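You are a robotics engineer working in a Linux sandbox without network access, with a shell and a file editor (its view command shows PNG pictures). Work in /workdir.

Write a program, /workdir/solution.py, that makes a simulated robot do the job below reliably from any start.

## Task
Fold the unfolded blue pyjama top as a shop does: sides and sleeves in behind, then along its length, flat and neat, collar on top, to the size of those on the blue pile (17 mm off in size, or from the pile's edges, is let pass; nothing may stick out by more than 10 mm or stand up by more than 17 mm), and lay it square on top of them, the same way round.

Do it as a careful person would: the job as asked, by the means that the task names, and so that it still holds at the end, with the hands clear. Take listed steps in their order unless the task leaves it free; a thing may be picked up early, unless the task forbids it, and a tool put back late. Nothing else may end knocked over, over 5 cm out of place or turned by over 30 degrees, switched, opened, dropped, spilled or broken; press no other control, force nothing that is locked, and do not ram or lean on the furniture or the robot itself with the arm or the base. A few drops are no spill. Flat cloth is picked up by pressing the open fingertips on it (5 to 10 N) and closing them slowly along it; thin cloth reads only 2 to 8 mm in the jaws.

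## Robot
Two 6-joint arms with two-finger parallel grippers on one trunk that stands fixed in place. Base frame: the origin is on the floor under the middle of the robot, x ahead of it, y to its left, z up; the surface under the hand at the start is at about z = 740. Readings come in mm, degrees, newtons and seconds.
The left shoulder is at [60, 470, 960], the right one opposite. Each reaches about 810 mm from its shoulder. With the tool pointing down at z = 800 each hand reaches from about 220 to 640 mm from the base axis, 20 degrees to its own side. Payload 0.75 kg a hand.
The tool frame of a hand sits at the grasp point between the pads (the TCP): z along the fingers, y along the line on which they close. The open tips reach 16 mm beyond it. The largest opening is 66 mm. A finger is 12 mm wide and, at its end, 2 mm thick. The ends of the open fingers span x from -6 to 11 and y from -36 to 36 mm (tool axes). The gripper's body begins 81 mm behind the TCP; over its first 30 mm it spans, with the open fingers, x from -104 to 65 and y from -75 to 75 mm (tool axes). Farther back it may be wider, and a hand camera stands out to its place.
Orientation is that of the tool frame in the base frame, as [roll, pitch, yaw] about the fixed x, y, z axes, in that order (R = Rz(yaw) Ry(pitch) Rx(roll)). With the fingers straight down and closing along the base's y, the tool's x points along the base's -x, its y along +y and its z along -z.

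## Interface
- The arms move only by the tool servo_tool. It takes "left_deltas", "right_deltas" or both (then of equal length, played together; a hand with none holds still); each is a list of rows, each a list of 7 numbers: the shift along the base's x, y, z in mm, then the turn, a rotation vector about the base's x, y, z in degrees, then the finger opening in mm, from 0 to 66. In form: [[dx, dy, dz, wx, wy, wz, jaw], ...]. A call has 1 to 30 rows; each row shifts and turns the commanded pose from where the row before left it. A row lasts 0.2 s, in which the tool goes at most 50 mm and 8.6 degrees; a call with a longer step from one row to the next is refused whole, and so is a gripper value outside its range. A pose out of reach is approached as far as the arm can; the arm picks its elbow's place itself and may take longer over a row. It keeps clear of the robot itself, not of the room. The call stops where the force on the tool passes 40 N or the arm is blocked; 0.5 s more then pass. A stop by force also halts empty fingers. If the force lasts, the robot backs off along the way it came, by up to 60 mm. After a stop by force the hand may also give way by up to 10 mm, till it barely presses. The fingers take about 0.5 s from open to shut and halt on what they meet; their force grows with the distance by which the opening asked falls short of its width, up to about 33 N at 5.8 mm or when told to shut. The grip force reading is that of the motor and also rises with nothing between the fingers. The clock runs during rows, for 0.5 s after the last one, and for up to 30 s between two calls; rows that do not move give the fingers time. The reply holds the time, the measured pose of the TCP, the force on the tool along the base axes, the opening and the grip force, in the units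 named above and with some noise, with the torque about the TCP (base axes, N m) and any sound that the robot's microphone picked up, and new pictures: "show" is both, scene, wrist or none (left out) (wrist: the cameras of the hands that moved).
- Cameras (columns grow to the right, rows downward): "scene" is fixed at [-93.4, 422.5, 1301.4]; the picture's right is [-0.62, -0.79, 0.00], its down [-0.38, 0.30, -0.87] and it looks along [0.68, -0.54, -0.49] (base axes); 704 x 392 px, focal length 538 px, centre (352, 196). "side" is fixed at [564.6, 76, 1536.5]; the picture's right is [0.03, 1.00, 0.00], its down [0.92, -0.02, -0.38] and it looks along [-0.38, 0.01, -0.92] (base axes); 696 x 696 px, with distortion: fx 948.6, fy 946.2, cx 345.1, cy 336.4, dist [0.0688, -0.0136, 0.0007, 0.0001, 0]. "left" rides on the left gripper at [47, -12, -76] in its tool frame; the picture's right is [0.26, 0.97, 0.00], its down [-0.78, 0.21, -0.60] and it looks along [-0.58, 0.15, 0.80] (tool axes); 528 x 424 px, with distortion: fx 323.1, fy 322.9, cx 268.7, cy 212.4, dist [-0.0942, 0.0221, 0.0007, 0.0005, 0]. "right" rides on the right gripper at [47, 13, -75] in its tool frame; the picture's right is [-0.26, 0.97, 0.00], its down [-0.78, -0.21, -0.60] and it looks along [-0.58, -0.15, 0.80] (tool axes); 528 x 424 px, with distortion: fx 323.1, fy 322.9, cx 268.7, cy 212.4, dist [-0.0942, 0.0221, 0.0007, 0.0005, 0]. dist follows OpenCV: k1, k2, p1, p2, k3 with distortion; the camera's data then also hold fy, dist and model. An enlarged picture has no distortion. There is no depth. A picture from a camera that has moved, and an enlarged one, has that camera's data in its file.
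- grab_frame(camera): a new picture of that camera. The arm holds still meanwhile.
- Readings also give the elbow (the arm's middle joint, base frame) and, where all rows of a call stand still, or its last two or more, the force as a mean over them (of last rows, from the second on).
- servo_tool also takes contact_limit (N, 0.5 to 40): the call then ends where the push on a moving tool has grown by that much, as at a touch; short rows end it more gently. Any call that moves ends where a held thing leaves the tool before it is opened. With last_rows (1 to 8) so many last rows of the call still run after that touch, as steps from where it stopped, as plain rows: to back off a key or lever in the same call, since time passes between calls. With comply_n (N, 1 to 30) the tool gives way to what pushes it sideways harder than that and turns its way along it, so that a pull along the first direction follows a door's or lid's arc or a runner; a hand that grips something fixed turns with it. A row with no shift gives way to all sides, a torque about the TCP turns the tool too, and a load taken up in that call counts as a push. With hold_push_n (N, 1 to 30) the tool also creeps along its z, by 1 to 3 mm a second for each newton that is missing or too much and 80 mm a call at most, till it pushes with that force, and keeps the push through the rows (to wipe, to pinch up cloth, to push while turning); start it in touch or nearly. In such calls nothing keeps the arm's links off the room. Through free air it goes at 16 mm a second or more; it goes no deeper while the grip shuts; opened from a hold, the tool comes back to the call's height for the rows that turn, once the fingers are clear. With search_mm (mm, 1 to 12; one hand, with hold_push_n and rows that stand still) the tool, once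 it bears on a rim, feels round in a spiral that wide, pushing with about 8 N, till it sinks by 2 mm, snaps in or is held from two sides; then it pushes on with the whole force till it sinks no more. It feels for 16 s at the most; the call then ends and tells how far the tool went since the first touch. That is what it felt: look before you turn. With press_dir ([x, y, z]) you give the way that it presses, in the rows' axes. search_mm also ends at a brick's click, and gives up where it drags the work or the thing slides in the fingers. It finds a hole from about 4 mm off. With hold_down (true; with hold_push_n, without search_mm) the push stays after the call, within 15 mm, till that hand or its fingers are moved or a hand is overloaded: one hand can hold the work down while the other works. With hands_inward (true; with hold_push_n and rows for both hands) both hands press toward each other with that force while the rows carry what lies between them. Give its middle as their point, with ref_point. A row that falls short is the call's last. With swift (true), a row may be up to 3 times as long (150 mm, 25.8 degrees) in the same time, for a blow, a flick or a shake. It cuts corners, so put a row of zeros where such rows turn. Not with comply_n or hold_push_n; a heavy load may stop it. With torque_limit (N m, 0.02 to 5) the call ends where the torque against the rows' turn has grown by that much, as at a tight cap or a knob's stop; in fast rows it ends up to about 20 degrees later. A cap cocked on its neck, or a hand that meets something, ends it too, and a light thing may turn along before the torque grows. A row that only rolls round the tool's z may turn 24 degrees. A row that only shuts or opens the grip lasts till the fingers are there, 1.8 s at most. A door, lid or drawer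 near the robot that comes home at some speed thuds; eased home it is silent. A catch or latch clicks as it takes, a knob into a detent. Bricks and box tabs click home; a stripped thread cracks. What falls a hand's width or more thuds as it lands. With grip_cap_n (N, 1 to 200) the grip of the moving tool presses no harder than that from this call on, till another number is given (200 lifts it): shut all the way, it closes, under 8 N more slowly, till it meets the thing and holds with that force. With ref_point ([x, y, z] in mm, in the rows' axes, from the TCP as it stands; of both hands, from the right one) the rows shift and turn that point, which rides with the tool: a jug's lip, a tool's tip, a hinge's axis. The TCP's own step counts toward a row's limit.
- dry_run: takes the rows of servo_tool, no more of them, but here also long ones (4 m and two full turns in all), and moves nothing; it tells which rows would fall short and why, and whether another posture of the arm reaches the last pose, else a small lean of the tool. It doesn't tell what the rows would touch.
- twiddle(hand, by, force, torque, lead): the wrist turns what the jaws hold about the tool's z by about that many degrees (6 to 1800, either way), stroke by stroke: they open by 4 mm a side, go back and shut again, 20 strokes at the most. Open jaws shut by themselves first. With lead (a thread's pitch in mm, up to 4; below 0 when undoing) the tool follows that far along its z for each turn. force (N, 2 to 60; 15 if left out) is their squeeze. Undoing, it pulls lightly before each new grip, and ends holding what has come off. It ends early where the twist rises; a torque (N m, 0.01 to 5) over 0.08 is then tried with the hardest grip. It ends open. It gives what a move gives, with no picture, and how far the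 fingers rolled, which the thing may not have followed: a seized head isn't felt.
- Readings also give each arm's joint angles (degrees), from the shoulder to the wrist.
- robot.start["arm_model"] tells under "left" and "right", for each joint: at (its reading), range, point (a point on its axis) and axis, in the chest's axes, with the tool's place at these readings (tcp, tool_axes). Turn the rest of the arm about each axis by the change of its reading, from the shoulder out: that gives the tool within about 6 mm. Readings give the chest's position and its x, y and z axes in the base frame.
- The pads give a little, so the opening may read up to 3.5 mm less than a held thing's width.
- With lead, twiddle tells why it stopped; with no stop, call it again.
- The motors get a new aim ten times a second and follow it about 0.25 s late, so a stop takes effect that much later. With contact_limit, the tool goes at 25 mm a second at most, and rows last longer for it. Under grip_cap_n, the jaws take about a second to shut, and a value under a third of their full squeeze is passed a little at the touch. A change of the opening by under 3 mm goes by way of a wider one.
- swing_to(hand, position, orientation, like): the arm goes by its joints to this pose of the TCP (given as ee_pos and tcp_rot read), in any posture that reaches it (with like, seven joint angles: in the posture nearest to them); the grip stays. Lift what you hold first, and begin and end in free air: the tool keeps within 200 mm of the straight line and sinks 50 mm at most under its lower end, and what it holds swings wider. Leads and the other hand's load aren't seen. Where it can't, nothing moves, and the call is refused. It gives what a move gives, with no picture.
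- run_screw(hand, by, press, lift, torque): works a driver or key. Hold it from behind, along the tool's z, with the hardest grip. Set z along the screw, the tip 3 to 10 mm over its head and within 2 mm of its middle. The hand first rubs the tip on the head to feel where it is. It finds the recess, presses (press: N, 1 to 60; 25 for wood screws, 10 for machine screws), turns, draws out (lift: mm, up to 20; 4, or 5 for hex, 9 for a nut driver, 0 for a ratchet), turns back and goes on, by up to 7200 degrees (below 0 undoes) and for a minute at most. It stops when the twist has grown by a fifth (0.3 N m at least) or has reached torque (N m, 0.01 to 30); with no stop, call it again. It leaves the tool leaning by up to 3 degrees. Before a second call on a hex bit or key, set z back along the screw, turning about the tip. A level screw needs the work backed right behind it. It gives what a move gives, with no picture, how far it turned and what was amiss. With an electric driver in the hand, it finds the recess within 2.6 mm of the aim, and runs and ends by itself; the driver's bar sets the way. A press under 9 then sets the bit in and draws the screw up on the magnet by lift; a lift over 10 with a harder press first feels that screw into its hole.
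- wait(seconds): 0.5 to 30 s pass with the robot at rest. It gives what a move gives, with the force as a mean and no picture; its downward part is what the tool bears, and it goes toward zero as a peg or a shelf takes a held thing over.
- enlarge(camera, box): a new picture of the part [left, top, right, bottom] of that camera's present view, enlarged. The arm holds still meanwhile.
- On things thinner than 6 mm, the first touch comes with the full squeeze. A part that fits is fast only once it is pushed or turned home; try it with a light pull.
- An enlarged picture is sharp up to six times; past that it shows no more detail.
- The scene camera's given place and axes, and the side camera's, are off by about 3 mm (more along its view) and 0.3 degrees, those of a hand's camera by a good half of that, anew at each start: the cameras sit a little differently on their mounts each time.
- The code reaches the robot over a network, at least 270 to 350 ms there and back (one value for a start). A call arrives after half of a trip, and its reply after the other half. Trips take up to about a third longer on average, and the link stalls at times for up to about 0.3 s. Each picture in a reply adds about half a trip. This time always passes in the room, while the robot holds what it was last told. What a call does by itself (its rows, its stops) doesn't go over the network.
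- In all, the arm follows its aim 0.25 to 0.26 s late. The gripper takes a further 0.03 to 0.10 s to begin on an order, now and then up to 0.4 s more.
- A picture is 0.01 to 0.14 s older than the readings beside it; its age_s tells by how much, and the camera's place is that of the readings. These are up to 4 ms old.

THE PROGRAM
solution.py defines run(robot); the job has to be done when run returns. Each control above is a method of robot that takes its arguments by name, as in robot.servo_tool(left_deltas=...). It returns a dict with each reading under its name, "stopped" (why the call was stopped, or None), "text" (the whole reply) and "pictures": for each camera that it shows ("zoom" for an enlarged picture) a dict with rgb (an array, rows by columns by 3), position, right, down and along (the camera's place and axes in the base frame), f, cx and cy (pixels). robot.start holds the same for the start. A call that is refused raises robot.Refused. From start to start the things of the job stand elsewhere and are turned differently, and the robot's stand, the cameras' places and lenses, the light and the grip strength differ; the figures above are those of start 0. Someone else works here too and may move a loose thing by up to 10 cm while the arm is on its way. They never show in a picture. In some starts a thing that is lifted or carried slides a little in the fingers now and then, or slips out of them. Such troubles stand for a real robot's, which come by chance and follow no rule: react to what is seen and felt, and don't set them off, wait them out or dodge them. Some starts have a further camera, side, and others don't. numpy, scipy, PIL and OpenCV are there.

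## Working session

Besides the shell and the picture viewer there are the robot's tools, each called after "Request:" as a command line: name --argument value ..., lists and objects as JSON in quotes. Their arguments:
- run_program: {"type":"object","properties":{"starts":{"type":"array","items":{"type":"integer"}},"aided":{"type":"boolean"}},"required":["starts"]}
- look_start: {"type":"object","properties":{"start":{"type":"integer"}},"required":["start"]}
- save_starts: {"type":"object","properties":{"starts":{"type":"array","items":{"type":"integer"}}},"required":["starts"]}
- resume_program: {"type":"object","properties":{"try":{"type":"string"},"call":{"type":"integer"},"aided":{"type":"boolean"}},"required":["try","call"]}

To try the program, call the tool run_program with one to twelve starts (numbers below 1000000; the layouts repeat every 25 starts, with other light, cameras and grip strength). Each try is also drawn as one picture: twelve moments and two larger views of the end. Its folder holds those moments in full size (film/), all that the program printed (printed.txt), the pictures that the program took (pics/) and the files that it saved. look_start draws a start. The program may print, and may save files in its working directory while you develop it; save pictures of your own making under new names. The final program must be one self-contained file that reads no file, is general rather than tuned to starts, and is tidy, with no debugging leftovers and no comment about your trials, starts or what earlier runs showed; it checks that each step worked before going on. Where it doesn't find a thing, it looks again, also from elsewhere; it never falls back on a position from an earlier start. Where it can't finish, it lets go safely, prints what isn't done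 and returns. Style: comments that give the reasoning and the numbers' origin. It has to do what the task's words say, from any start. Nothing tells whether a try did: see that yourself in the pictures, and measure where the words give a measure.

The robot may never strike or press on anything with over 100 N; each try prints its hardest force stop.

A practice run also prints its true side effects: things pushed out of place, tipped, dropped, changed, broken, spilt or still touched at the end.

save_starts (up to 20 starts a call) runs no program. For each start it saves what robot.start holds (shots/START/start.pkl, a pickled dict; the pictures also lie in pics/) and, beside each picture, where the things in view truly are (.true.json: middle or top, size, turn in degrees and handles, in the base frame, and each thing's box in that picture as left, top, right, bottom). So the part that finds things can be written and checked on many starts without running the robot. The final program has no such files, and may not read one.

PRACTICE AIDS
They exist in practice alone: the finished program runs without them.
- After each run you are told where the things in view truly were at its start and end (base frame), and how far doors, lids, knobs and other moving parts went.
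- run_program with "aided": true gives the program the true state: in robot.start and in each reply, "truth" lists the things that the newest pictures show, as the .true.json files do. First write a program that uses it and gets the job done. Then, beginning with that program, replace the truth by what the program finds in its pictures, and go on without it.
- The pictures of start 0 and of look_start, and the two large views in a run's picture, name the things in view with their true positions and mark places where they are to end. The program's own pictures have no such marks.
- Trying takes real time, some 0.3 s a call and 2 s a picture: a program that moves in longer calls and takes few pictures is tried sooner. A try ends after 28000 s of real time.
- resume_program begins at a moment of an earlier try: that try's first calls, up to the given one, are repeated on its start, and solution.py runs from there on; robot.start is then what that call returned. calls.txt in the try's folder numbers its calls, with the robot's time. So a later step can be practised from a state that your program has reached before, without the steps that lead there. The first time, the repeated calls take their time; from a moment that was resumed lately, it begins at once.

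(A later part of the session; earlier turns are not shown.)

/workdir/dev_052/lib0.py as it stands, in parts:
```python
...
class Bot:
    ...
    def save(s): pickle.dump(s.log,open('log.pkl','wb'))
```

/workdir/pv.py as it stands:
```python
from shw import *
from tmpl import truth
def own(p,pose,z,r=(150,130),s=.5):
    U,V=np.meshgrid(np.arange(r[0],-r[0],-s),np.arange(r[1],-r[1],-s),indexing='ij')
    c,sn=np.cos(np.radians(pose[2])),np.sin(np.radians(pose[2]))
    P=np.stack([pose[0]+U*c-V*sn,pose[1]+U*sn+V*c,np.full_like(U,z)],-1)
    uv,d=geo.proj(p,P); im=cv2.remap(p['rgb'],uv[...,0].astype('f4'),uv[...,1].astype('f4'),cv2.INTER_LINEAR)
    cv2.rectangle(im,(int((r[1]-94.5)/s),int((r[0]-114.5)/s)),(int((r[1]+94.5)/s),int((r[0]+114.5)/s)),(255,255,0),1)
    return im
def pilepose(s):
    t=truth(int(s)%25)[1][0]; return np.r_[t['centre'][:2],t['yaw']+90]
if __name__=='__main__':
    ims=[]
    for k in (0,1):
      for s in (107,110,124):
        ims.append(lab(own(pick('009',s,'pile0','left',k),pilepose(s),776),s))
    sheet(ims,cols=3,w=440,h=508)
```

Request:
run_program --starts '[999,1000,1002,1004,1006,1008,1010,1012,1015,1018,1020,1022]'

```text
start 999: the program ran to its end; ended at 184 s after 83 calls; force stops 0; side effects: none; picture: runs/052_start999/film.png
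truly, at the start (base frame, mm): unfolded blue pyjama top middle [410.0, -38.0, 742.0], its own corners (two of the hem, then the upper outer ends) [[586.0, 187.0, 742.0], [679.0, -132.0, 742.0], [371.0, -312.0, 743.0], [229.0, 172.0, 743.0]], the middle of its top edge [215.0, -95.0, 742.0], 100% lying open; folded blue pyjama top middle [336.0, 388.0, 771.0], turned -93.0 degrees; folded blue pyjama top middle [335.0, 388.0, 750.0], turned -96.0 degrees
truly, at the end (base frame, mm): unfolded blue pyjama top middle [327.0, 390.0, 793.0], its own corners (two of the hem, then the upper outer ends) [[414.0, 452.0, 787.0], [411.0, 318.0, 787.0], [369.0, 442.0, 801.0], [357.0, 341.0, 794.0]], the middle of its top edge [432.0, 377.0, 783.0], 27% lying open; folded blue pyjama top middle [336.0, 388.0, 771.0], turned -93.0 degrees; folded blue pyjama top middle [335.0, 388.0, 750.0], turned -96.0 degrees; parcel leaflet middle [591.0, 470.0, 873.0], turned 90.0 degrees
truly, parts that move: small brown box back top flap turns from 90 (shut) to 0 (open) degrees: 0 at the start, 0 to 0 on the way, 0 at the end; small brown box right top flap turns from 90 (shut) to 0 (open) degrees: -0 at the start, -0 to -0 on the way, -0 at the end; small brown box front top flap turns from 90 (shut) to 0 (open) degrees: 0 at the start, 0 to 0 on the way, 0 at the end; small brown box left top flap turns from 90 (shut) to 0 (open) degrees: 0 at the start, 0 to 0 on the way, 0 at the end; small brown box left wall turns from 90 (shut) to 0 (open) degrees: 2 at the start, 2 to 2 on the way, 2 at the end; small brown box back wall turns from 90 (shut) to 0 (open) degrees: 178 at the start, 178 to 178 on the way, 178 at the end; small brown box back bottom flap turns from 90 (shut)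 to 0 (open) degrees: 0 at the start, 0 to 0 on the way, 0 at the end; small brown box left bottom flap turns from 90 (shut) to 0 (open) degrees: 0 at the start, 0 to 0 on the way, 0 at the end
The folded top lies on the pile: it measures 219 by 183 mm, its edges within 5 mm of the pile's.

start 1000: the program ran to its end; ended at 180 s after 78 calls; force stops 0; side effects: none; picture: runs/052_start1000/film.png
truly, at the start (base frame, mm): unfolded blue pyjama top middle [436.0, 49.0, 742.0], its own corners (two of the hem, then the upper outer ends) [[648.0, 240.0, 742.0], [684.0, -91.0, 742.0], [349.0, -214.0, 743.0], [295.0, 288.0, 743.0]], the middle of its top edge [234.0, 27.0, 742.0], 100% lying open; folded blue pyjama top middle [361.0, 475.0, 771.0], turned -84.0 degrees; folded blue pyjama top middle [361.0, 482.0, 750.0], turned -87.0 degrees
truly, at the end (base frame, mm): unfolded blue pyjama top middle [353.0, 476.0, 794.0], its own corners (two of the hem, then the upper outer ends) [[416.0, 563.0, 787.0], [444.0, 419.0, 787.0], [394.0, 530.0, 794.0], [358.0, 460.0, 787.0]], the middle of its top edge [463.0, 492.0, 783.0], 27% lying open; folded blue pyjama top middle [361.0, 475.0, 771.0], turned -84.0 degrees; folded blue pyjama top middle [361.0, 482.0, 750.0], turned -87.0 degrees; parcel leaflet middle [642.0, 520.0, 873.0], turned 90.0 degrees
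truly, parts that move: small brown box left top flap turns from 90 (shut) to 0 (open) degrees: 0 at the start, 0 to 0 on the way, 0 at the end; small brown box front top flap turns from 90 (shut) to 0 (open) degrees: 0 at the start, 0 to 0 on the way, 0 at the end; small brown box back top flap turns from 90 (shut) to 0 (open) degrees: 0 at the start, 0 to 0 on the way, 0 at the end; small brown box right top flap turns from 90 (shut) to 0 (open) degrees: -0 at the start, -0 to -0 on the way, -0 at the end; small brown box back wall turns from 90 (shut) to 0 (open) degrees: 178 at the start, 178 to 178 on the way, 178 at the end; small brown box left wall turns from 90 (shut) to 0 (open) degrees: 2 at the start, 2 to 2 on the way, 2 at the end; small brown box left bottom flap turns from 90 (shut) to 0 (open) degrees: 0 at the start, 0 to 0 on the way, 0 at the end; small brown box back bottom flap turns from 90 (shut) to 0 (open) degrees: 0 at the start, 0 to 0 on the way, 0 at the end
The folded top lies on the pile: it measures 226 by 185 mm, its edges within 5 mm of the pile's.

start 1002: the program ran to its end; ended at 173 s after 78 calls; force stops 0; side effects: none; picture: runs/052_start1002/film.png
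truly, at the start (base frame, mm): unfolded blue pyjama top middle [437.0, -27.0, 742.0], its own corners (two of the hem, then the upper outer ends) [[647.0, 166.0, 742.0], [687.0, -164.0, 742.0], [354.0, -291.0, 743.0], [292.0, 210.0, 743.0]], the middle of its top edge [236.0, -52.0, 742.0], 100% lying open; folded blue pyjama top middle [332.0, 406.0, 771.0], turned -115.0 degrees; folded blue pyjama top middle [330.0, 415.0, 750.0], turned -118.0 degrees
truly, at the end (base frame, mm): unfolded blue pyjama top middle [329.0, 417.0, 793.0], its own corners (two of the hem, then the upper outer ends) [[428.0, 447.0, 787.0], [374.0, 317.0, 787.0], [389.0, 445.0, 797.0], [329.0, 362.0, 794.0]], the middle of its top edge [431.0, 370.0, 783.0], 28% lying open; folded blue pyjama top middle [332.0, 406.0, 771.0], turned -115.0 degrees; folded blue pyjama top middle [330.0, 415.0, 750.0], turned -118.0 degrees; parcel leaflet middle [591.0, 470.0, 873.0], turned 90.0 degrees
truly, parts that move: small brown box back top flap turns from 90 (shut) to 0 (open) degrees: 0 at the start, 0 to 0 on the way, 0 at the end; small brown box right top flap turns from 90 (shut) to 0 (open) degrees: -0 at the start, -0 to -0 on the way, -0 at the end; small brown box front top flap turns from 90 (shut) to 0 (open) degrees: 0 at the start, 0 to 0 on the way, 0 at the end; small brown box left top flap turns from 90 (shut) to 0 (open) degrees: 0 at the start, 0 to 0 on the way, 0 at the end; small brown box left wall turns from 90 (shut) to 0 (open) degrees: 2 at the start, 2 to 2 on the way, 2 at the end; small brown box back wall turns from 90 (shut) to 0 (open) degrees: 178 at the start, 178 to 178 on the way, 178 at the end; small brown box back bottom flap turns from 90 (shut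) to 0 (open) degrees: 0 at the start, 0 to 0 on the way, 0 at the end; small brown box left bottom flap turns from 90 (shut) to 0 (open) degrees: 0 at the start, 0 to 0 on the way, 0 at the end
The folded top lies on the pile: it measures 226 by 188 mm, its edges within 8 mm of the pile's.

start 1004: the program ran to its end; ended at 176 s after 78 calls; force stops 0; side effects: none; picture: runs/052_start1004/film.png
truly, at the start (base frame, mm): unfolded blue pyjama top middle [414.0, -56.0, 742.0], its own corners (two of the hem, then the upper outer ends) [[601.0, 160.0, 742.0], [678.0, -164.0, 742.0], [362.0, -327.0, 743.0], [244.0, 163.0, 742.0]], the middle of its top edge [217.0, -103.0, 742.0], 100% lying open; folded blue pyjama top middle [335.0, 398.0, 771.0], turned -77.0 degrees; folded blue pyjama top middle [334.0, 407.0, 750.0], turned -80.0 degrees; parcel leaflet middle [591.0, 470.0, 873.0], turned 90.0 degrees
truly, at the end (base frame, mm): unfolded blue pyjama top middle [327.0, 397.0, 793.0], its own corners (two of the hem, then the upper outer ends) [[390.0, 481.0, 787.0], [432.0, 348.0, 787.0], [347.0, 461.0, 799.0], [367.0, 345.0, 796.0]], the middle of its top edge [431.0, 423.0, 783.0], 27% lying open; folded blue pyjama top middle [335.0, 398.0, 771.0], turned -77.0 degrees; folded blue pyjama top middle [334.0, 407.0, 750.0], turned -80.0 degrees; parcel leaflet middle [591.0, 470.0, 873.0], turned 90.0 degrees
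truly, parts that move: small brown box back top flap turns from 90 (shut) to 0 (open) degrees: 0 at the start, 0 to 0 on the way, 0 at the end; small brown box front top flap turns from 90 (shut) to 0 (open) degrees: 0 at the start, 0 to 0 on the way, 0 at the end; small brown box right top flap turns from 90 (shut) to 0 (open) degrees: -0 at the start, -0 to -0 on the way, -0 at the end; small brown box back wall turns from 90 (shut) to 0 (open) degrees: 178 at the start, 178 to 178 on the way, 178 at the end; small brown box left top flap turns from 90 (shut) to 0 (open) degrees: 0 at the start, 0 to 0 on the way, 0 at the end; small brown box left wall turns from 90 (shut) to 0 (open) degrees: 2 at the start, 2 to 2 on the way, 2 at the end; small brown box back bottom flap turns from 90 (shut) to 0 (open) degrees: 0 at the start, 0 to 0 on the way, 0 at the end
The folded top lies on the pile: it measures 222 by 179 mm, its edges within 3 mm of the pile's.

start 1006: the program ran to its end; ended at 175 s after 78 calls; force stops 0; side effects: none; picture: runs/052_start1006/film.png
truly, at the start (base frame, mm): unfolded blue pyjama top middle [432.0, -68.0, 742.0], its own corners (two of the hem, then the upper outer ends) [[646.0, 121.0, 742.0], [679.0, -210.0, 742.0], [343.0, -330.0, 743.0], [292.0, 172.0, 743.0]], the middle of its top edge [230.0, -88.0, 742.0], 100% lying open; folded blue pyjama top middle [356.0, 394.0, 771.0], turned -96.0 degrees; folded blue pyjama top middle [354.0, 392.0, 750.0], turned -99.0 degrees
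truly, at the end (base frame, mm): unfolded blue pyjama top middle [350.0, 399.0, 793.0], its own corners (two of the hem, then the upper outer ends) [[432.0, 468.0, 787.0], [431.0, 323.0, 787.0], [394.0, 448.0, 797.0], [383.0, 347.0, 794.0]], the middle of its top edge [460.0, 401.0, 783.0], 28% lying open; folded blue pyjama top middle [356.0, 394.0, 771.0], turned -96.0 degrees; folded blue pyjama top middle [354.0, 392.0, 750.0], turned -99.0 degrees; parcel leaflet middle [641.0, 420.0, 873.0], turned 90.0 degrees
truly, parts that move: small brown box left top flap turns from 90 (shut) to 0 (open) degrees: 0 at the start, 0 to 0 on the way, 0 at the end; small brown box front top flap turns from 90 (shut) to 0 (open) degrees: 0 at the start, 0 to 0 on the way, 0 at the end; small brown box back top flap turns from 90 (shut) to 0 (open) degrees: 0 at the start, 0 to 0 on the way, 0 at the end; small brown box right top flap turns from 90 (shut) to 0 (open) degrees: -0 at the start, -0 to -0 on the way, -0 at the end; small brown box back wall turns from 90 (shut) to 0 (open) degrees: 178 at the start, 178 to 178 on the way, 178 at the end; small brown box left wall turns from 90 (shut) to 0 (open) degrees: 2 at the start, 2 to 2 on the way, 2 at the end; small brown box left bottom flap turns from 90 (shut) to 0 (open) degrees: 0 at the start, 0 to 0 on the way, 0 at the end; small brown box back bottom flap turns from 90 (shut) to 0 (open) degrees: 0 at the start, 0 to 0 on the way, 0 at the end
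The folded top lies on the pile: it measures 225 by 185 mm, its edges within 11 mm of the pile's.

start 1008: the program ran to its end; ended at 174 s after 78 calls; force stops 0; side effects: none; picture: runs/052_start1008/film.png
truly, at the start (base frame, mm): unfolded blue pyjama top middle [429.0, -53.0, 742.0], its own corners (two of the hem, then the upper outer ends) [[643.0, 136.0, 742.0], [676.0, -195.0, 742.0], [341.0, -315.0, 743.0], [289.0, 187.0, 743.0]], the middle of its top edge [227.0, -73.0, 742.0], 100% lying open; folded blue pyjama top middle [386.0, 369.0, 771.0], turned -97.0 degrees; folded blue pyjama top middle [385.0, 366.0, 750.0], turned -100.0 degrees
truly, at the end (base frame, mm): unfolded blue pyjama top middle [377.0, 376.0, 794.0], its own corners (two of the hem, then the upper outer ends) [[463.0, 445.0, 784.0], [462.0, 304.0, 787.0], [411.0, 420.0, 794.0], [406.0, 317.0, 799.0]], the middle of its top edge [485.0, 363.0, 783.0], 27% lying open; folded blue pyjama top middle [386.0, 369.0, 771.0], turned -97.0 degrees; folded blue pyjama top middle [385.0, 366.0, 750.0], turned -100.0 degrees; parcel leaflet middle [641.0, 420.0, 873.0], turned 90.0 degrees
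truly, parts that move: small brown box left top flap turns from 90 (shut) to 0 (open) degrees: 0 at the start, 0 to 0 on the way, 0 at the end; small brown box front top flap turns from 90 (shut) to 0 (open) degrees: 0 at the start, 0 to 0 on the way, 0 at the end; small brown box back top flap turns from 90 (shut) to 0 (open) degrees: 0 at the start, 0 to 0 on the way, 0 at the end; small brown box right top flap turns from 90 (shut) to 0 (open) degrees: -0 at the start, -0 to -0 on the way, -0 at the end; small brown box back wall turns from 90 (shut) to 0 (open) degrees: 178 at the start, 178 to 178 on the way, 178 at the end; small brown box left wall turns from 90 (shut) to 0 (open) degrees: 2 at the start, 2 to 2 on the way, 2 at the end; small brown box back bottom flap turns from 90 (shut) to 0 (open) degrees: 0 at the start, 0 to 0 on the way, 0 at the end
The folded top lies on the pile: it measures 222 by 180 mm, its edges within 4 mm of the pile's.

start 1010: the program ran to its end; ended at 185 s after 83 calls; force stops 0; side effects: none; picture: runs/052_start1010/film.png
truly, at the start (base frame, mm): unfolded blue pyjama top middle [407.0, -57.0, 742.0], its own corners (two of the hem, then the upper outer ends) [[639.0, 109.0, 742.0], [638.0, -224.0, 742.0], [291.0, -309.0, 743.0], [293.0, 195.0, 743.0]], the middle of its top edge [204.0, -57.0, 742.0], 100% lying open; folded blue pyjama top middle [343.0, 382.0, 771.0], turned -89.0 degrees; folded blue pyjama top middle [342.0, 385.0, 750.0], turned -92.0 degrees
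truly, at the end (base frame, mm): unfolded blue pyjama top middle [332.0, 379.0, 793.0], its own corners (two of the hem, then the upper outer ends) [[406.0, 454.0, 785.0], [419.0, 300.0, 787.0], [370.0, 430.0, 796.0], [359.0, 327.0, 787.0]], the middle of its top edge [443.0, 375.0, 783.0], 28% lying open; folded blue pyjama top middle [343.0, 382.0, 771.0], turned -89.0 degrees; folded blue pyjama top middle [342.0, 385.0, 750.0], turned -92.0 degrees; parcel leaflet middle [591.0, 470.0, 873.0], turned 90.0 degrees
truly, parts that move: small brown box back top flap turns from 90 (shut) to 0 (open) degrees: 0 at the start, 0 to 0 on the way, 0 at the end; small brown box right top flap turns from 90 (shut) to 0 (open) degrees: -0 at the start, -0 to -0 on the way, -0 at the end; small brown box front top flap turns from 90 (shut) to 0 (open) degrees: 0 at the start, 0 to 0 on the way, 0 at the end; small brown box left top flap turns from 90 (shut) to 0 (open) degrees: 0 at the start, 0 to 0 on the way, 0 at the end; small brown box back wall turns from 90 (shut) to 0 (open) degrees: 178 at the start, 178 to 178 on the way, 178 at the end; small brown box left wall turns from 90 (shut) to 0 (open) degrees: 2 at the start, 2 to 2 on the way, 2 at the end; small brown box back bottom flap turns from 90 (shut) to 0 (open) degrees: 0 at the start, 0 to 0 on the way, 0 at the end; small brown box front bottom flap turns from 90 (shut) to 0 (open) degrees: 0 at the start, 0 to 0 on the way, 0 at the end
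The folded top lies on the pile: it measures 223 by 189 mm, its edges within 7 mm of the pile's.

start 1012: the program ran to its end; ended at 178 s after 78 calls; force stops 0; side effects: none; picture: runs/052_start1012/film.png
truly, at the start (base frame, mm): unfolded blue pyjama top middle [409.0, -23.0, 742.0], its own corners (two of the hem, then the upper outer ends) [[626.0, 163.0, 742.0], [654.0, -169.0, 742.0], [315.0, -284.0, 743.0], [273.0, 219.0, 743.0]], the middle of its top edge [207.0, -40.0, 742.0], 100% lying open; folded blue pyjama top middle [327.0, 446.0, 771.0], turned -105.0 degrees; folded blue pyjama top middle [325.0, 448.0, 750.0], turned -107.0 degrees
truly, at the end (base frame, mm): unfolded blue pyjama top middle [318.0, 452.0, 794.0], its own corners (two of the hem, then the upper outer ends) [[419.0, 503.0, 783.0], [387.0, 363.0, 786.0], [371.0, 490.0, 798.0], [331.0, 391.0, 795.0]], the middle of its top edge [419.0, 423.0, 784.0], 26% lying open; folded blue pyjama top middle [327.0, 446.0, 771.0], turned -105.0 degrees; folded blue pyjama top middle [325.0, 448.0, 750.0], turned -107.0 degrees; parcel leaflet middle [591.0, 470.0, 873.0], turned 90.0 degrees
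truly, parts that move: small brown box back top flap turns from 90 (shut) to 0 (open) degrees: 0 at the start, 0 to 0 on the way, 0 at the end; small brown box right top flap turns from 90 (shut) to 0 (open) degrees: -0 at the start, -0 to -0 on the way, -0 at the end; small brown box front top flap turns from 90 (shut) to 0 (open) degrees: 0 at the start, 0 to 0 on the way, 0 at the end; small brown box left top flap turns from 90 (shut) to 0 (open) degrees: 0 at the start, 0 to 0 on the way, 0 at the end; small brown box back wall turns from 90 (shut) to 0 (open) degrees: 178 at the start, 178 to 178 on the way, 178 at the end; small brown box left wall turns from 90 (shut) to 0 (open) degrees: 2 at the start, 2 to 2 on the way, 2 at the end; small brown box back bottom flap turns from 90 (shut) to 0 (open) degrees: 0 at the start, 0 to 0 on the way, 0 at the end; small brown box left bottom flap turns from 90 (shut) to 0 (open) degrees: 0 at the start, 0 to 0 on the way, 0 at the end
The folded top lies on the pile: it measures 218 by 182 mm, its edges within 7 mm of the pile's.

start 1015: the program ran to its end; ended at 175 s after 78 calls; force stops 0; side effects: none; picture: runs/052_start1015/film.png
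truly, at the start (base frame, mm): unfolded blue pyjama top middle [429.0, -21.0, 742.0], its own corners (two of the hem, then the upper outer ends) [[633.0, 178.0, 742.0], [683.0, -151.0, 742.0], [353.0, -288.0, 743.0], [277.0, 211.0, 743.0]], the middle of its top edge [228.0, -52.0, 742.0], 100% lying open; folded blue pyjama top middle [330.0, 440.0, 771.0], turned -83.0 degrees; folded blue pyjama top middle [330.0, 447.0, 750.0], turned -85.0 degrees
truly, at the end (base frame, mm): unfolded blue pyjama top middle [322.0, 441.0, 793.0], its own corners (two of the hem, then the upper outer ends) [[389.0, 524.0, 785.0], [418.0, 377.0, 787.0], [349.0, 507.0, 800.0], [359.0, 396.0, 787.0]], the middle of its top edge [428.0, 458.0, 783.0], 28% lying open; folded blue pyjama top middle [330.0, 440.0, 771.0], turned -83.0 degrees; folded blue pyjama top middle [330.0, 447.0, 750.0], turned -85.0 degrees; parcel leaflet middle [591.0, 470.0, 873.0], turned 90.0 degrees
truly, parts that move: small brown box back top flap turns from 90 (shut) to 0 (open) degrees: 0 at the start, 0 to 0 on the way, 0 at the end; small brown box right top flap turns from 90 (shut) to 0 (open) degrees: -0 at the start, -0 to -0 on the way, -0 at the end; small brown box front top flap turns from 90 (shut) to 0 (open) degrees: 0 at the start, 0 to 0 on the way, 0 at the end; small brown box left top flap turns from 90 (shut) to 0 (open) degrees: 0 at the start, 0 to 0 on the way, 0 at the end; small brown box back wall turns from 90 (shut) to 0 (open) degrees: 178 at the start, 178 to 178 on the way, 178 at the end; small brown box left wall turns from 90 (shut) to 0 (open) degrees: 2 at the start, 2 to 2 on the way, 2 at the end; small brown box back bottom flap turns from 90 (shut)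 to 0 (open) degrees: 0 at the start, 0 to 0 on the way, 0 at the end; small brown box left bottom flap turns from 90 (shut) to 0 (open) degrees: 0 at the start, 0 to 0 on the way, 0 at the end
The folded top lies on the pile: it measures 224 by 189 mm, its edges within 3 mm of the pile's.

start 1018: the program ran to its end; ended at 175 s after 78 calls; force stops 0; side effects: none; picture: runs/052_start1018/film.png
truly, at the start (base frame, mm): unfolded blue pyjama top middle [432.0, -21.0, 742.0], its own corners (two of the hem, then the upper outer ends) [[661.0, 148.0, 742.0], [665.0, -185.0, 742.0], [322.0, -274.0, 742.0], [314.0, 230.0, 743.0]], the middle of its top edge [229.0, -24.0, 742.0], 100% lying open; folded blue pyjama top middle [344.0, 369.0, 771.0], turned -88.0 degrees; folded blue pyjama top middle [343.0, 373.0, 750.0], turned -90.0 degrees
truly, at the end (base frame, mm): unfolded blue pyjama top middle [333.0, 367.0, 793.0], its own corners (two of the hem, then the upper outer ends) [[411.0, 456.0, 783.0], [423.0, 298.0, 787.0], [378.0, 414.0, 795.0], [356.0, 322.0, 787.0]], the middle of its top edge [443.0, 366.0, 783.0], 29% lying open; folded blue pyjama top middle [344.0, 369.0, 771.0], turned -88.0 degrees; folded blue pyjama top middle [343.0, 373.0, 750.0], turned -90.0 degrees; parcel leaflet middle [591.0, 470.0, 873.0], turned 90.0 degrees
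truly, parts that move: small brown box back top flap turns from 90 (shut) to 0 (open) degrees: 0 at the start, 0 to 0 on the way, 0 at the end; small brown box right top flap turns from 90 (shut) to 0 (open) degrees: -0 at the start, -0 to -0 on the way, -0 at the end; small brown box front top flap turns from 90 (shut) to 0 (open) degrees: 0 at the start, 0 to 0 on the way, 0 at the end; small brown box left top flap turns from 90 (shut) to 0 (open) degrees: 0 at the start, 0 to 0 on the way, 0 at the end; small brown box back wall turns from 90 (shut) to 0 (open) degrees: 178 at the start, 178 to 178 on the way, 178 at the end; small brown box left wall turns from 90 (shut) to 0 (open) degrees: 2 at the start, 2 to 2 on the way, 2 at the end; small brown box back bottom flap turns from 90 (shut) to 0 (open) degrees: 0 at the start, 0 to 0 on the way, 0 at the end; small brown box left bottom flap turns from 90 (shut) to 0 (open) degrees: 0 at the start, 0 to 0 on the way, 0 at the end
The folded top lies on the pile: it measures 225 by 190 mm, its edges within 6 mm of the pile's.

start 1020: the program ran to its end; ended at 170 s after 78 calls; force stops 0; side effects: none; picture: runs/052_start1020/film.png
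truly, at the start (base frame, mm): unfolded blue pyjama top middle [415.0, -1.0, 742.0], its own corners (two of the hem, then the upper outer ends) [[628.0, 189.0, 742.0], [663.0, -142.0, 742.0], [327.0, -264.0, 743.0], [274.0, 238.0, 743.0]], the middle of its top edge [213.0, -22.0, 742.0], 100% lying open; folded blue pyjama top middle [326.0, 378.0, 771.0], turned -93.0 degrees; folded blue pyjama top middle [325.0, 378.0, 750.0], turned -96.0 degrees
truly, at the end (base frame, mm): unfolded blue pyjama top middle [320.0, 380.0, 795.0], its own corners (two of the hem, then the upper outer ends) [[397.0, 457.0, 786.0], [405.0, 314.0, 788.0], [354.0, 437.0, 798.0], [338.0, 328.0, 801.0]], the middle of its top edge [427.0, 374.0, 783.0], 26% lying open; folded blue pyjama top middle [326.0, 378.0, 771.0], turned -93.0 degrees; folded blue pyjama top middle [325.0, 378.0, 750.0], turned -96.0 degrees; parcel leaflet middle [591.0, 470.0, 873.0], turned 90.0 degrees
truly, parts that move: small brown box back top flap turns from 90 (shut) to 0 (open) degrees: 0 at the start, 0 to 0 on the way, 0 at the end; small brown box right top flap turns from 90 (shut) to 0 (open) degrees: -0 at the start, -0 to -0 on the way, -0 at the end; small brown box front top flap turns from 90 (shut) to 0 (open) degrees: 0 at the start, 0 to 0 on the way, 0 at the end; small brown box left top flap turns from 90 (shut) to 0 (open) degrees: 0 at the start, 0 to 0 on the way, 0 at the end; small brown box back wall turns from 90 (shut) to 0 (open) degrees: 178 at the start, 178 to 178 on the way, 178 at the end; small brown box left wall turns from 90 (shut) to 0 (open) degrees: 2 at the start, 2 to 2 on the way, 2 at the end; small brown box back bottom flap turns from 90 (shut) to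 0 (open) degrees: 0 at the start, 0 to 0 on the way, 0 at the end
The folded top lies on the pile: it measures 222 by 178 mm, its edges within 2 mm of the pile's.

start 1022: the program ran to its end; ended at 180 s after 78 calls; force stops 0; side effects: none; picture: runs/052_start1022/film.png
truly, at the start (base frame, mm): unfolded blue pyjama top middle [413.0, -42.0, 742.0], its own corners (two of the hem, then the upper outer ends) [[635.0, 138.0, 742.0], [653.0, -195.0, 742.0], [312.0, -300.0, 743.0], [285.0, 204.0, 743.0]], the middle of its top edge [210.0, -53.0, 742.0], 100% lying open; folded blue pyjama top middle [337.0, 385.0, 771.0], turned -84.0 degrees; folded blue pyjama top middle [337.0, 392.0, 750.0], turned -86.0 degrees
truly, at the end (base frame, mm): unfolded blue pyjama top middle [329.0, 386.0, 794.0], its own corners (two of the hem, then the upper outer ends) [[391.0, 460.0, 785.0], [427.0, 335.0, 787.0], [358.0, 445.0, 801.0], [367.0, 336.0, 799.0]], the middle of its top edge [434.0, 400.0, 783.0], 26% lying open; folded blue pyjama top middle [337.0, 386.0, 771.0], turned -84.0 degrees; folded blue pyjama top middle [337.0, 393.0, 750.0], turned -87.0 degrees; parcel leaflet middle [591.0, 470.0, 873.0], turned 90.0 degrees
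truly, parts that move: small brown box back top flap turns from 90 (shut) to 0 (open) degrees: 0 at the start, 0 to 0 on the way, 0 at the end; small brown box right top flap turns from 90 (shut) to 0 (open) degrees: -0 at the start, -0 to -0 on the way, -0 at the end; small brown box front top flap turns from 90 (shut) to 0 (open) degrees: 0 at the start, 0 to 0 on the way, 0 at the end; small brown box left top flap turns from 90 (shut) to 0 (open) degrees: 0 at the start, 0 to 0 on the way, 0 at the end; small brown box back wall turns from 90 (shut) to 0 (open) degrees: 178 at the start, 178 to 178 on the way, 178 at the end; small brown box left wall turns from 90 (shut) to 0 (open) degrees: 2 at the start, 2 to 2 on the way, 2 at the end; small brown box back bottom flap turns from 90 (shut) to 0 (open) degrees: 0 at the start, 0 to 0 on the way, 0 at the end; small brown box left bottom flap turns from 90 (shut) to 0 (open) degrees: 0 at the start, 0 to 0 on the way, 0 at the end
The folded top lies on the pile: it measures 219 by 181 mm, its edges within 5 mm of the pile's.
```

```bash
cd /workdir; R=$(ls -d runs/*_start1022 | tail -1 | sed 's/runs\///; s/_.*//'); echo $R; python3 ev4.py $R | tail -3
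```

```text
052
```

View /workdir/pics/a.png

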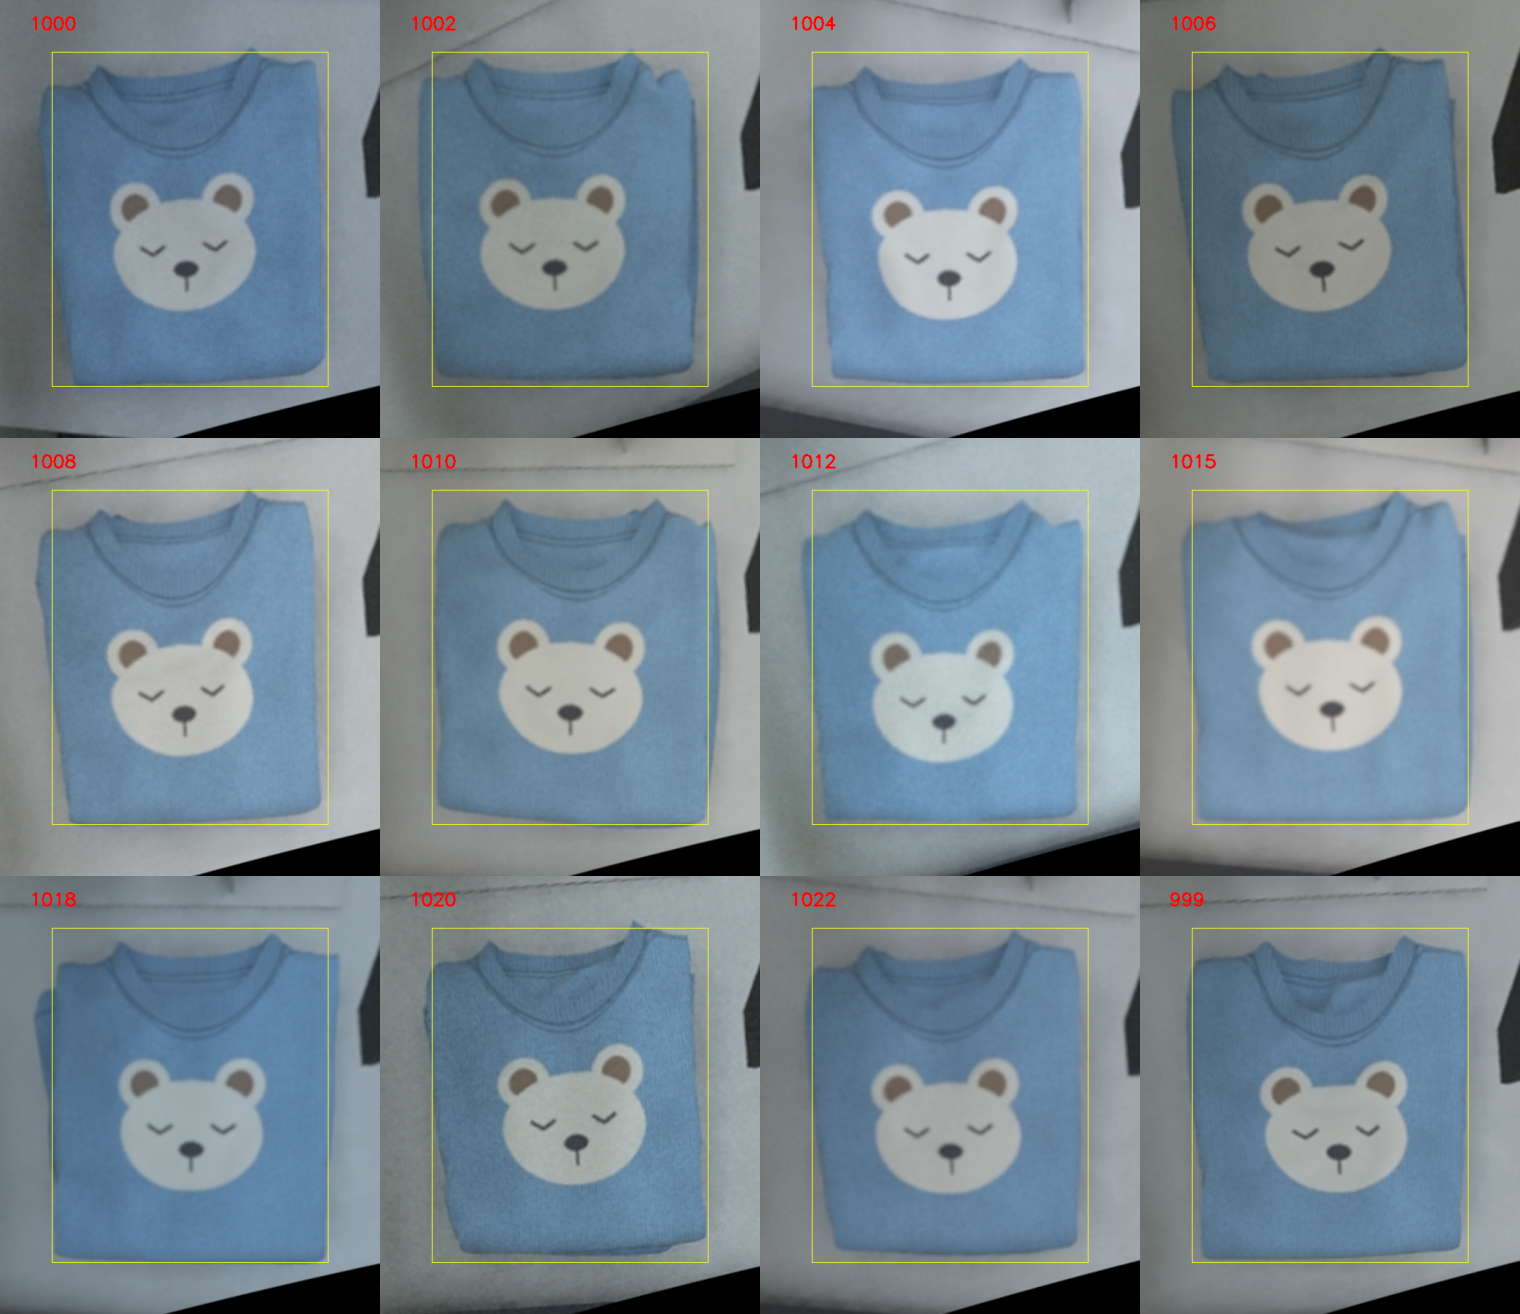

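```bash
cd /workdir && cmp solution.py runs/052_start1022/solution.py && cmp solution.py final_052.py && echo same; grep -nE "open\(|pickle|truth|#dev|SPY|say\(|mark\(|start [0-9]" solution.py | head; for s in 999 1010 1000; do echo -n "$s: "; ls runs/052_start$s/pics/*.png | xargs -n1 basename | sed 's/.png//' | awk -F_ '{a[$1]=a[$1] substr($2,1,2)} END{n=asorti(a,k); for(i=1;i<=n;i++) printf "%s:%s ",k[i],a[k[i]]}' 2>/dev/null; echo; awk '{printf "%s%s ", ($4=="grab_frame"?"g":""), int($2)}' runs/052_start$s/calls.txt; echo; done; python3 - <<'E'
from PIL import Image
im=Image.open('pics/a.png').crop((0,876,190,1120)).resize((760,976),Image.LANCZOS); im.save('pics/b.png'); print('px per mm', 4*380/260)
E
```

```text
same
999: 000:leriscsi 001:leri 002:leri 003:leri 005:sc 006:si 007:leri 008:leri 010:leri 011:le 013:lerisc 018:lerisc 019:si 020:lerisc 025:lerisc 026:si 028:leri 037:ri 044:le 047:lerisc 048:si 051:leri 056:lerisc 057:si 064:lerisc 065:si 067:le 070:le 075:le 076:le 078:ri 103:le 
1 4 7 g8 g8 11 14 16 20 23 25 29 31 33 g34 37 39 42 43 46 g47 50 51 53 56 58 61 63 64 67 69 72 74 76 78 80 82 g83 87 89 91 94 95 98 g99 101 103 105 106 109 115 g116 117 120 123 125 127 130 132 133 136 138 g139 140 142 144 145 147 151 154 155 158 159 162 164 166 168 171 172 175 176 179 183 
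1010: 000:leriscsi 001:leri 002:leri 004:leri 005:sc 006:si 007:leri 008:leri 010:leri 011:le 013:lerisc 018:lerisc 019:si 020:lerisc 025:lerisc 026:si 028:leri 037:ri 044:le 047:lerisc 048:si 051:leri 056:lerisc 057:si 065:lerisc 066:si 068:le 071:le 076:le 077:le 079:ri 104:le 
2 5 7 g8 g9 12 14 17 21 24 26 29 31 33 g34 37 39 42 43 47 g47 50 51 53 56 58 61 63 65 67 70 73 75 76 79 81 83 g84 88 90 91 94 96 98 g99 102 104 106 107 110 116 g117 118 121 124 126 128 130 133 134 137 139 g140 141 144 145 147 149 153 155 157 159 161 164 165 168 169 172 174 176 178 181 184 
1000: 000:leriscsi 001:leri 002:leri 004:leri 005:le 007:lerisc 012:lerisc 013:si 014:lerisc 019:lerisc 020:si 022:leri 032:ri 039:le 042:lerisc 043:si 046:leri 051:lerisc 052:si 060:lerisc 061:si 063:le 066:le 071:le 072:le 075:ri 100:le 
2 5 8 11 14 16 20 22 24 g25 28 30 33 35 38 g39 42 43 45 48 50 53 55 56 59 62 65 67 68 71 73 75 g76 80 82 84 87 89 91 g92 95 96 98 100 103 109 g110 111 114 117 119 121 124 126 128 131 134 g134 136 138 140 141 143 147 150 151 154 155 158 160 163 164 167 168 171 173 176 179 
px per mm 5.846153846153846
```

View /workdir/pics/b.png

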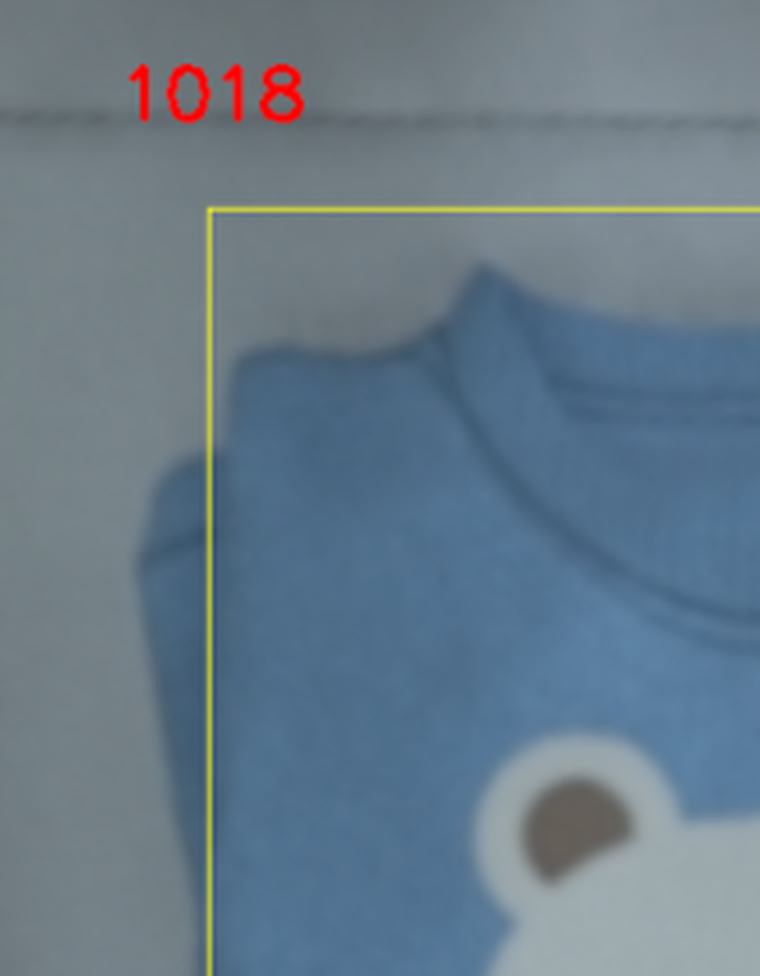

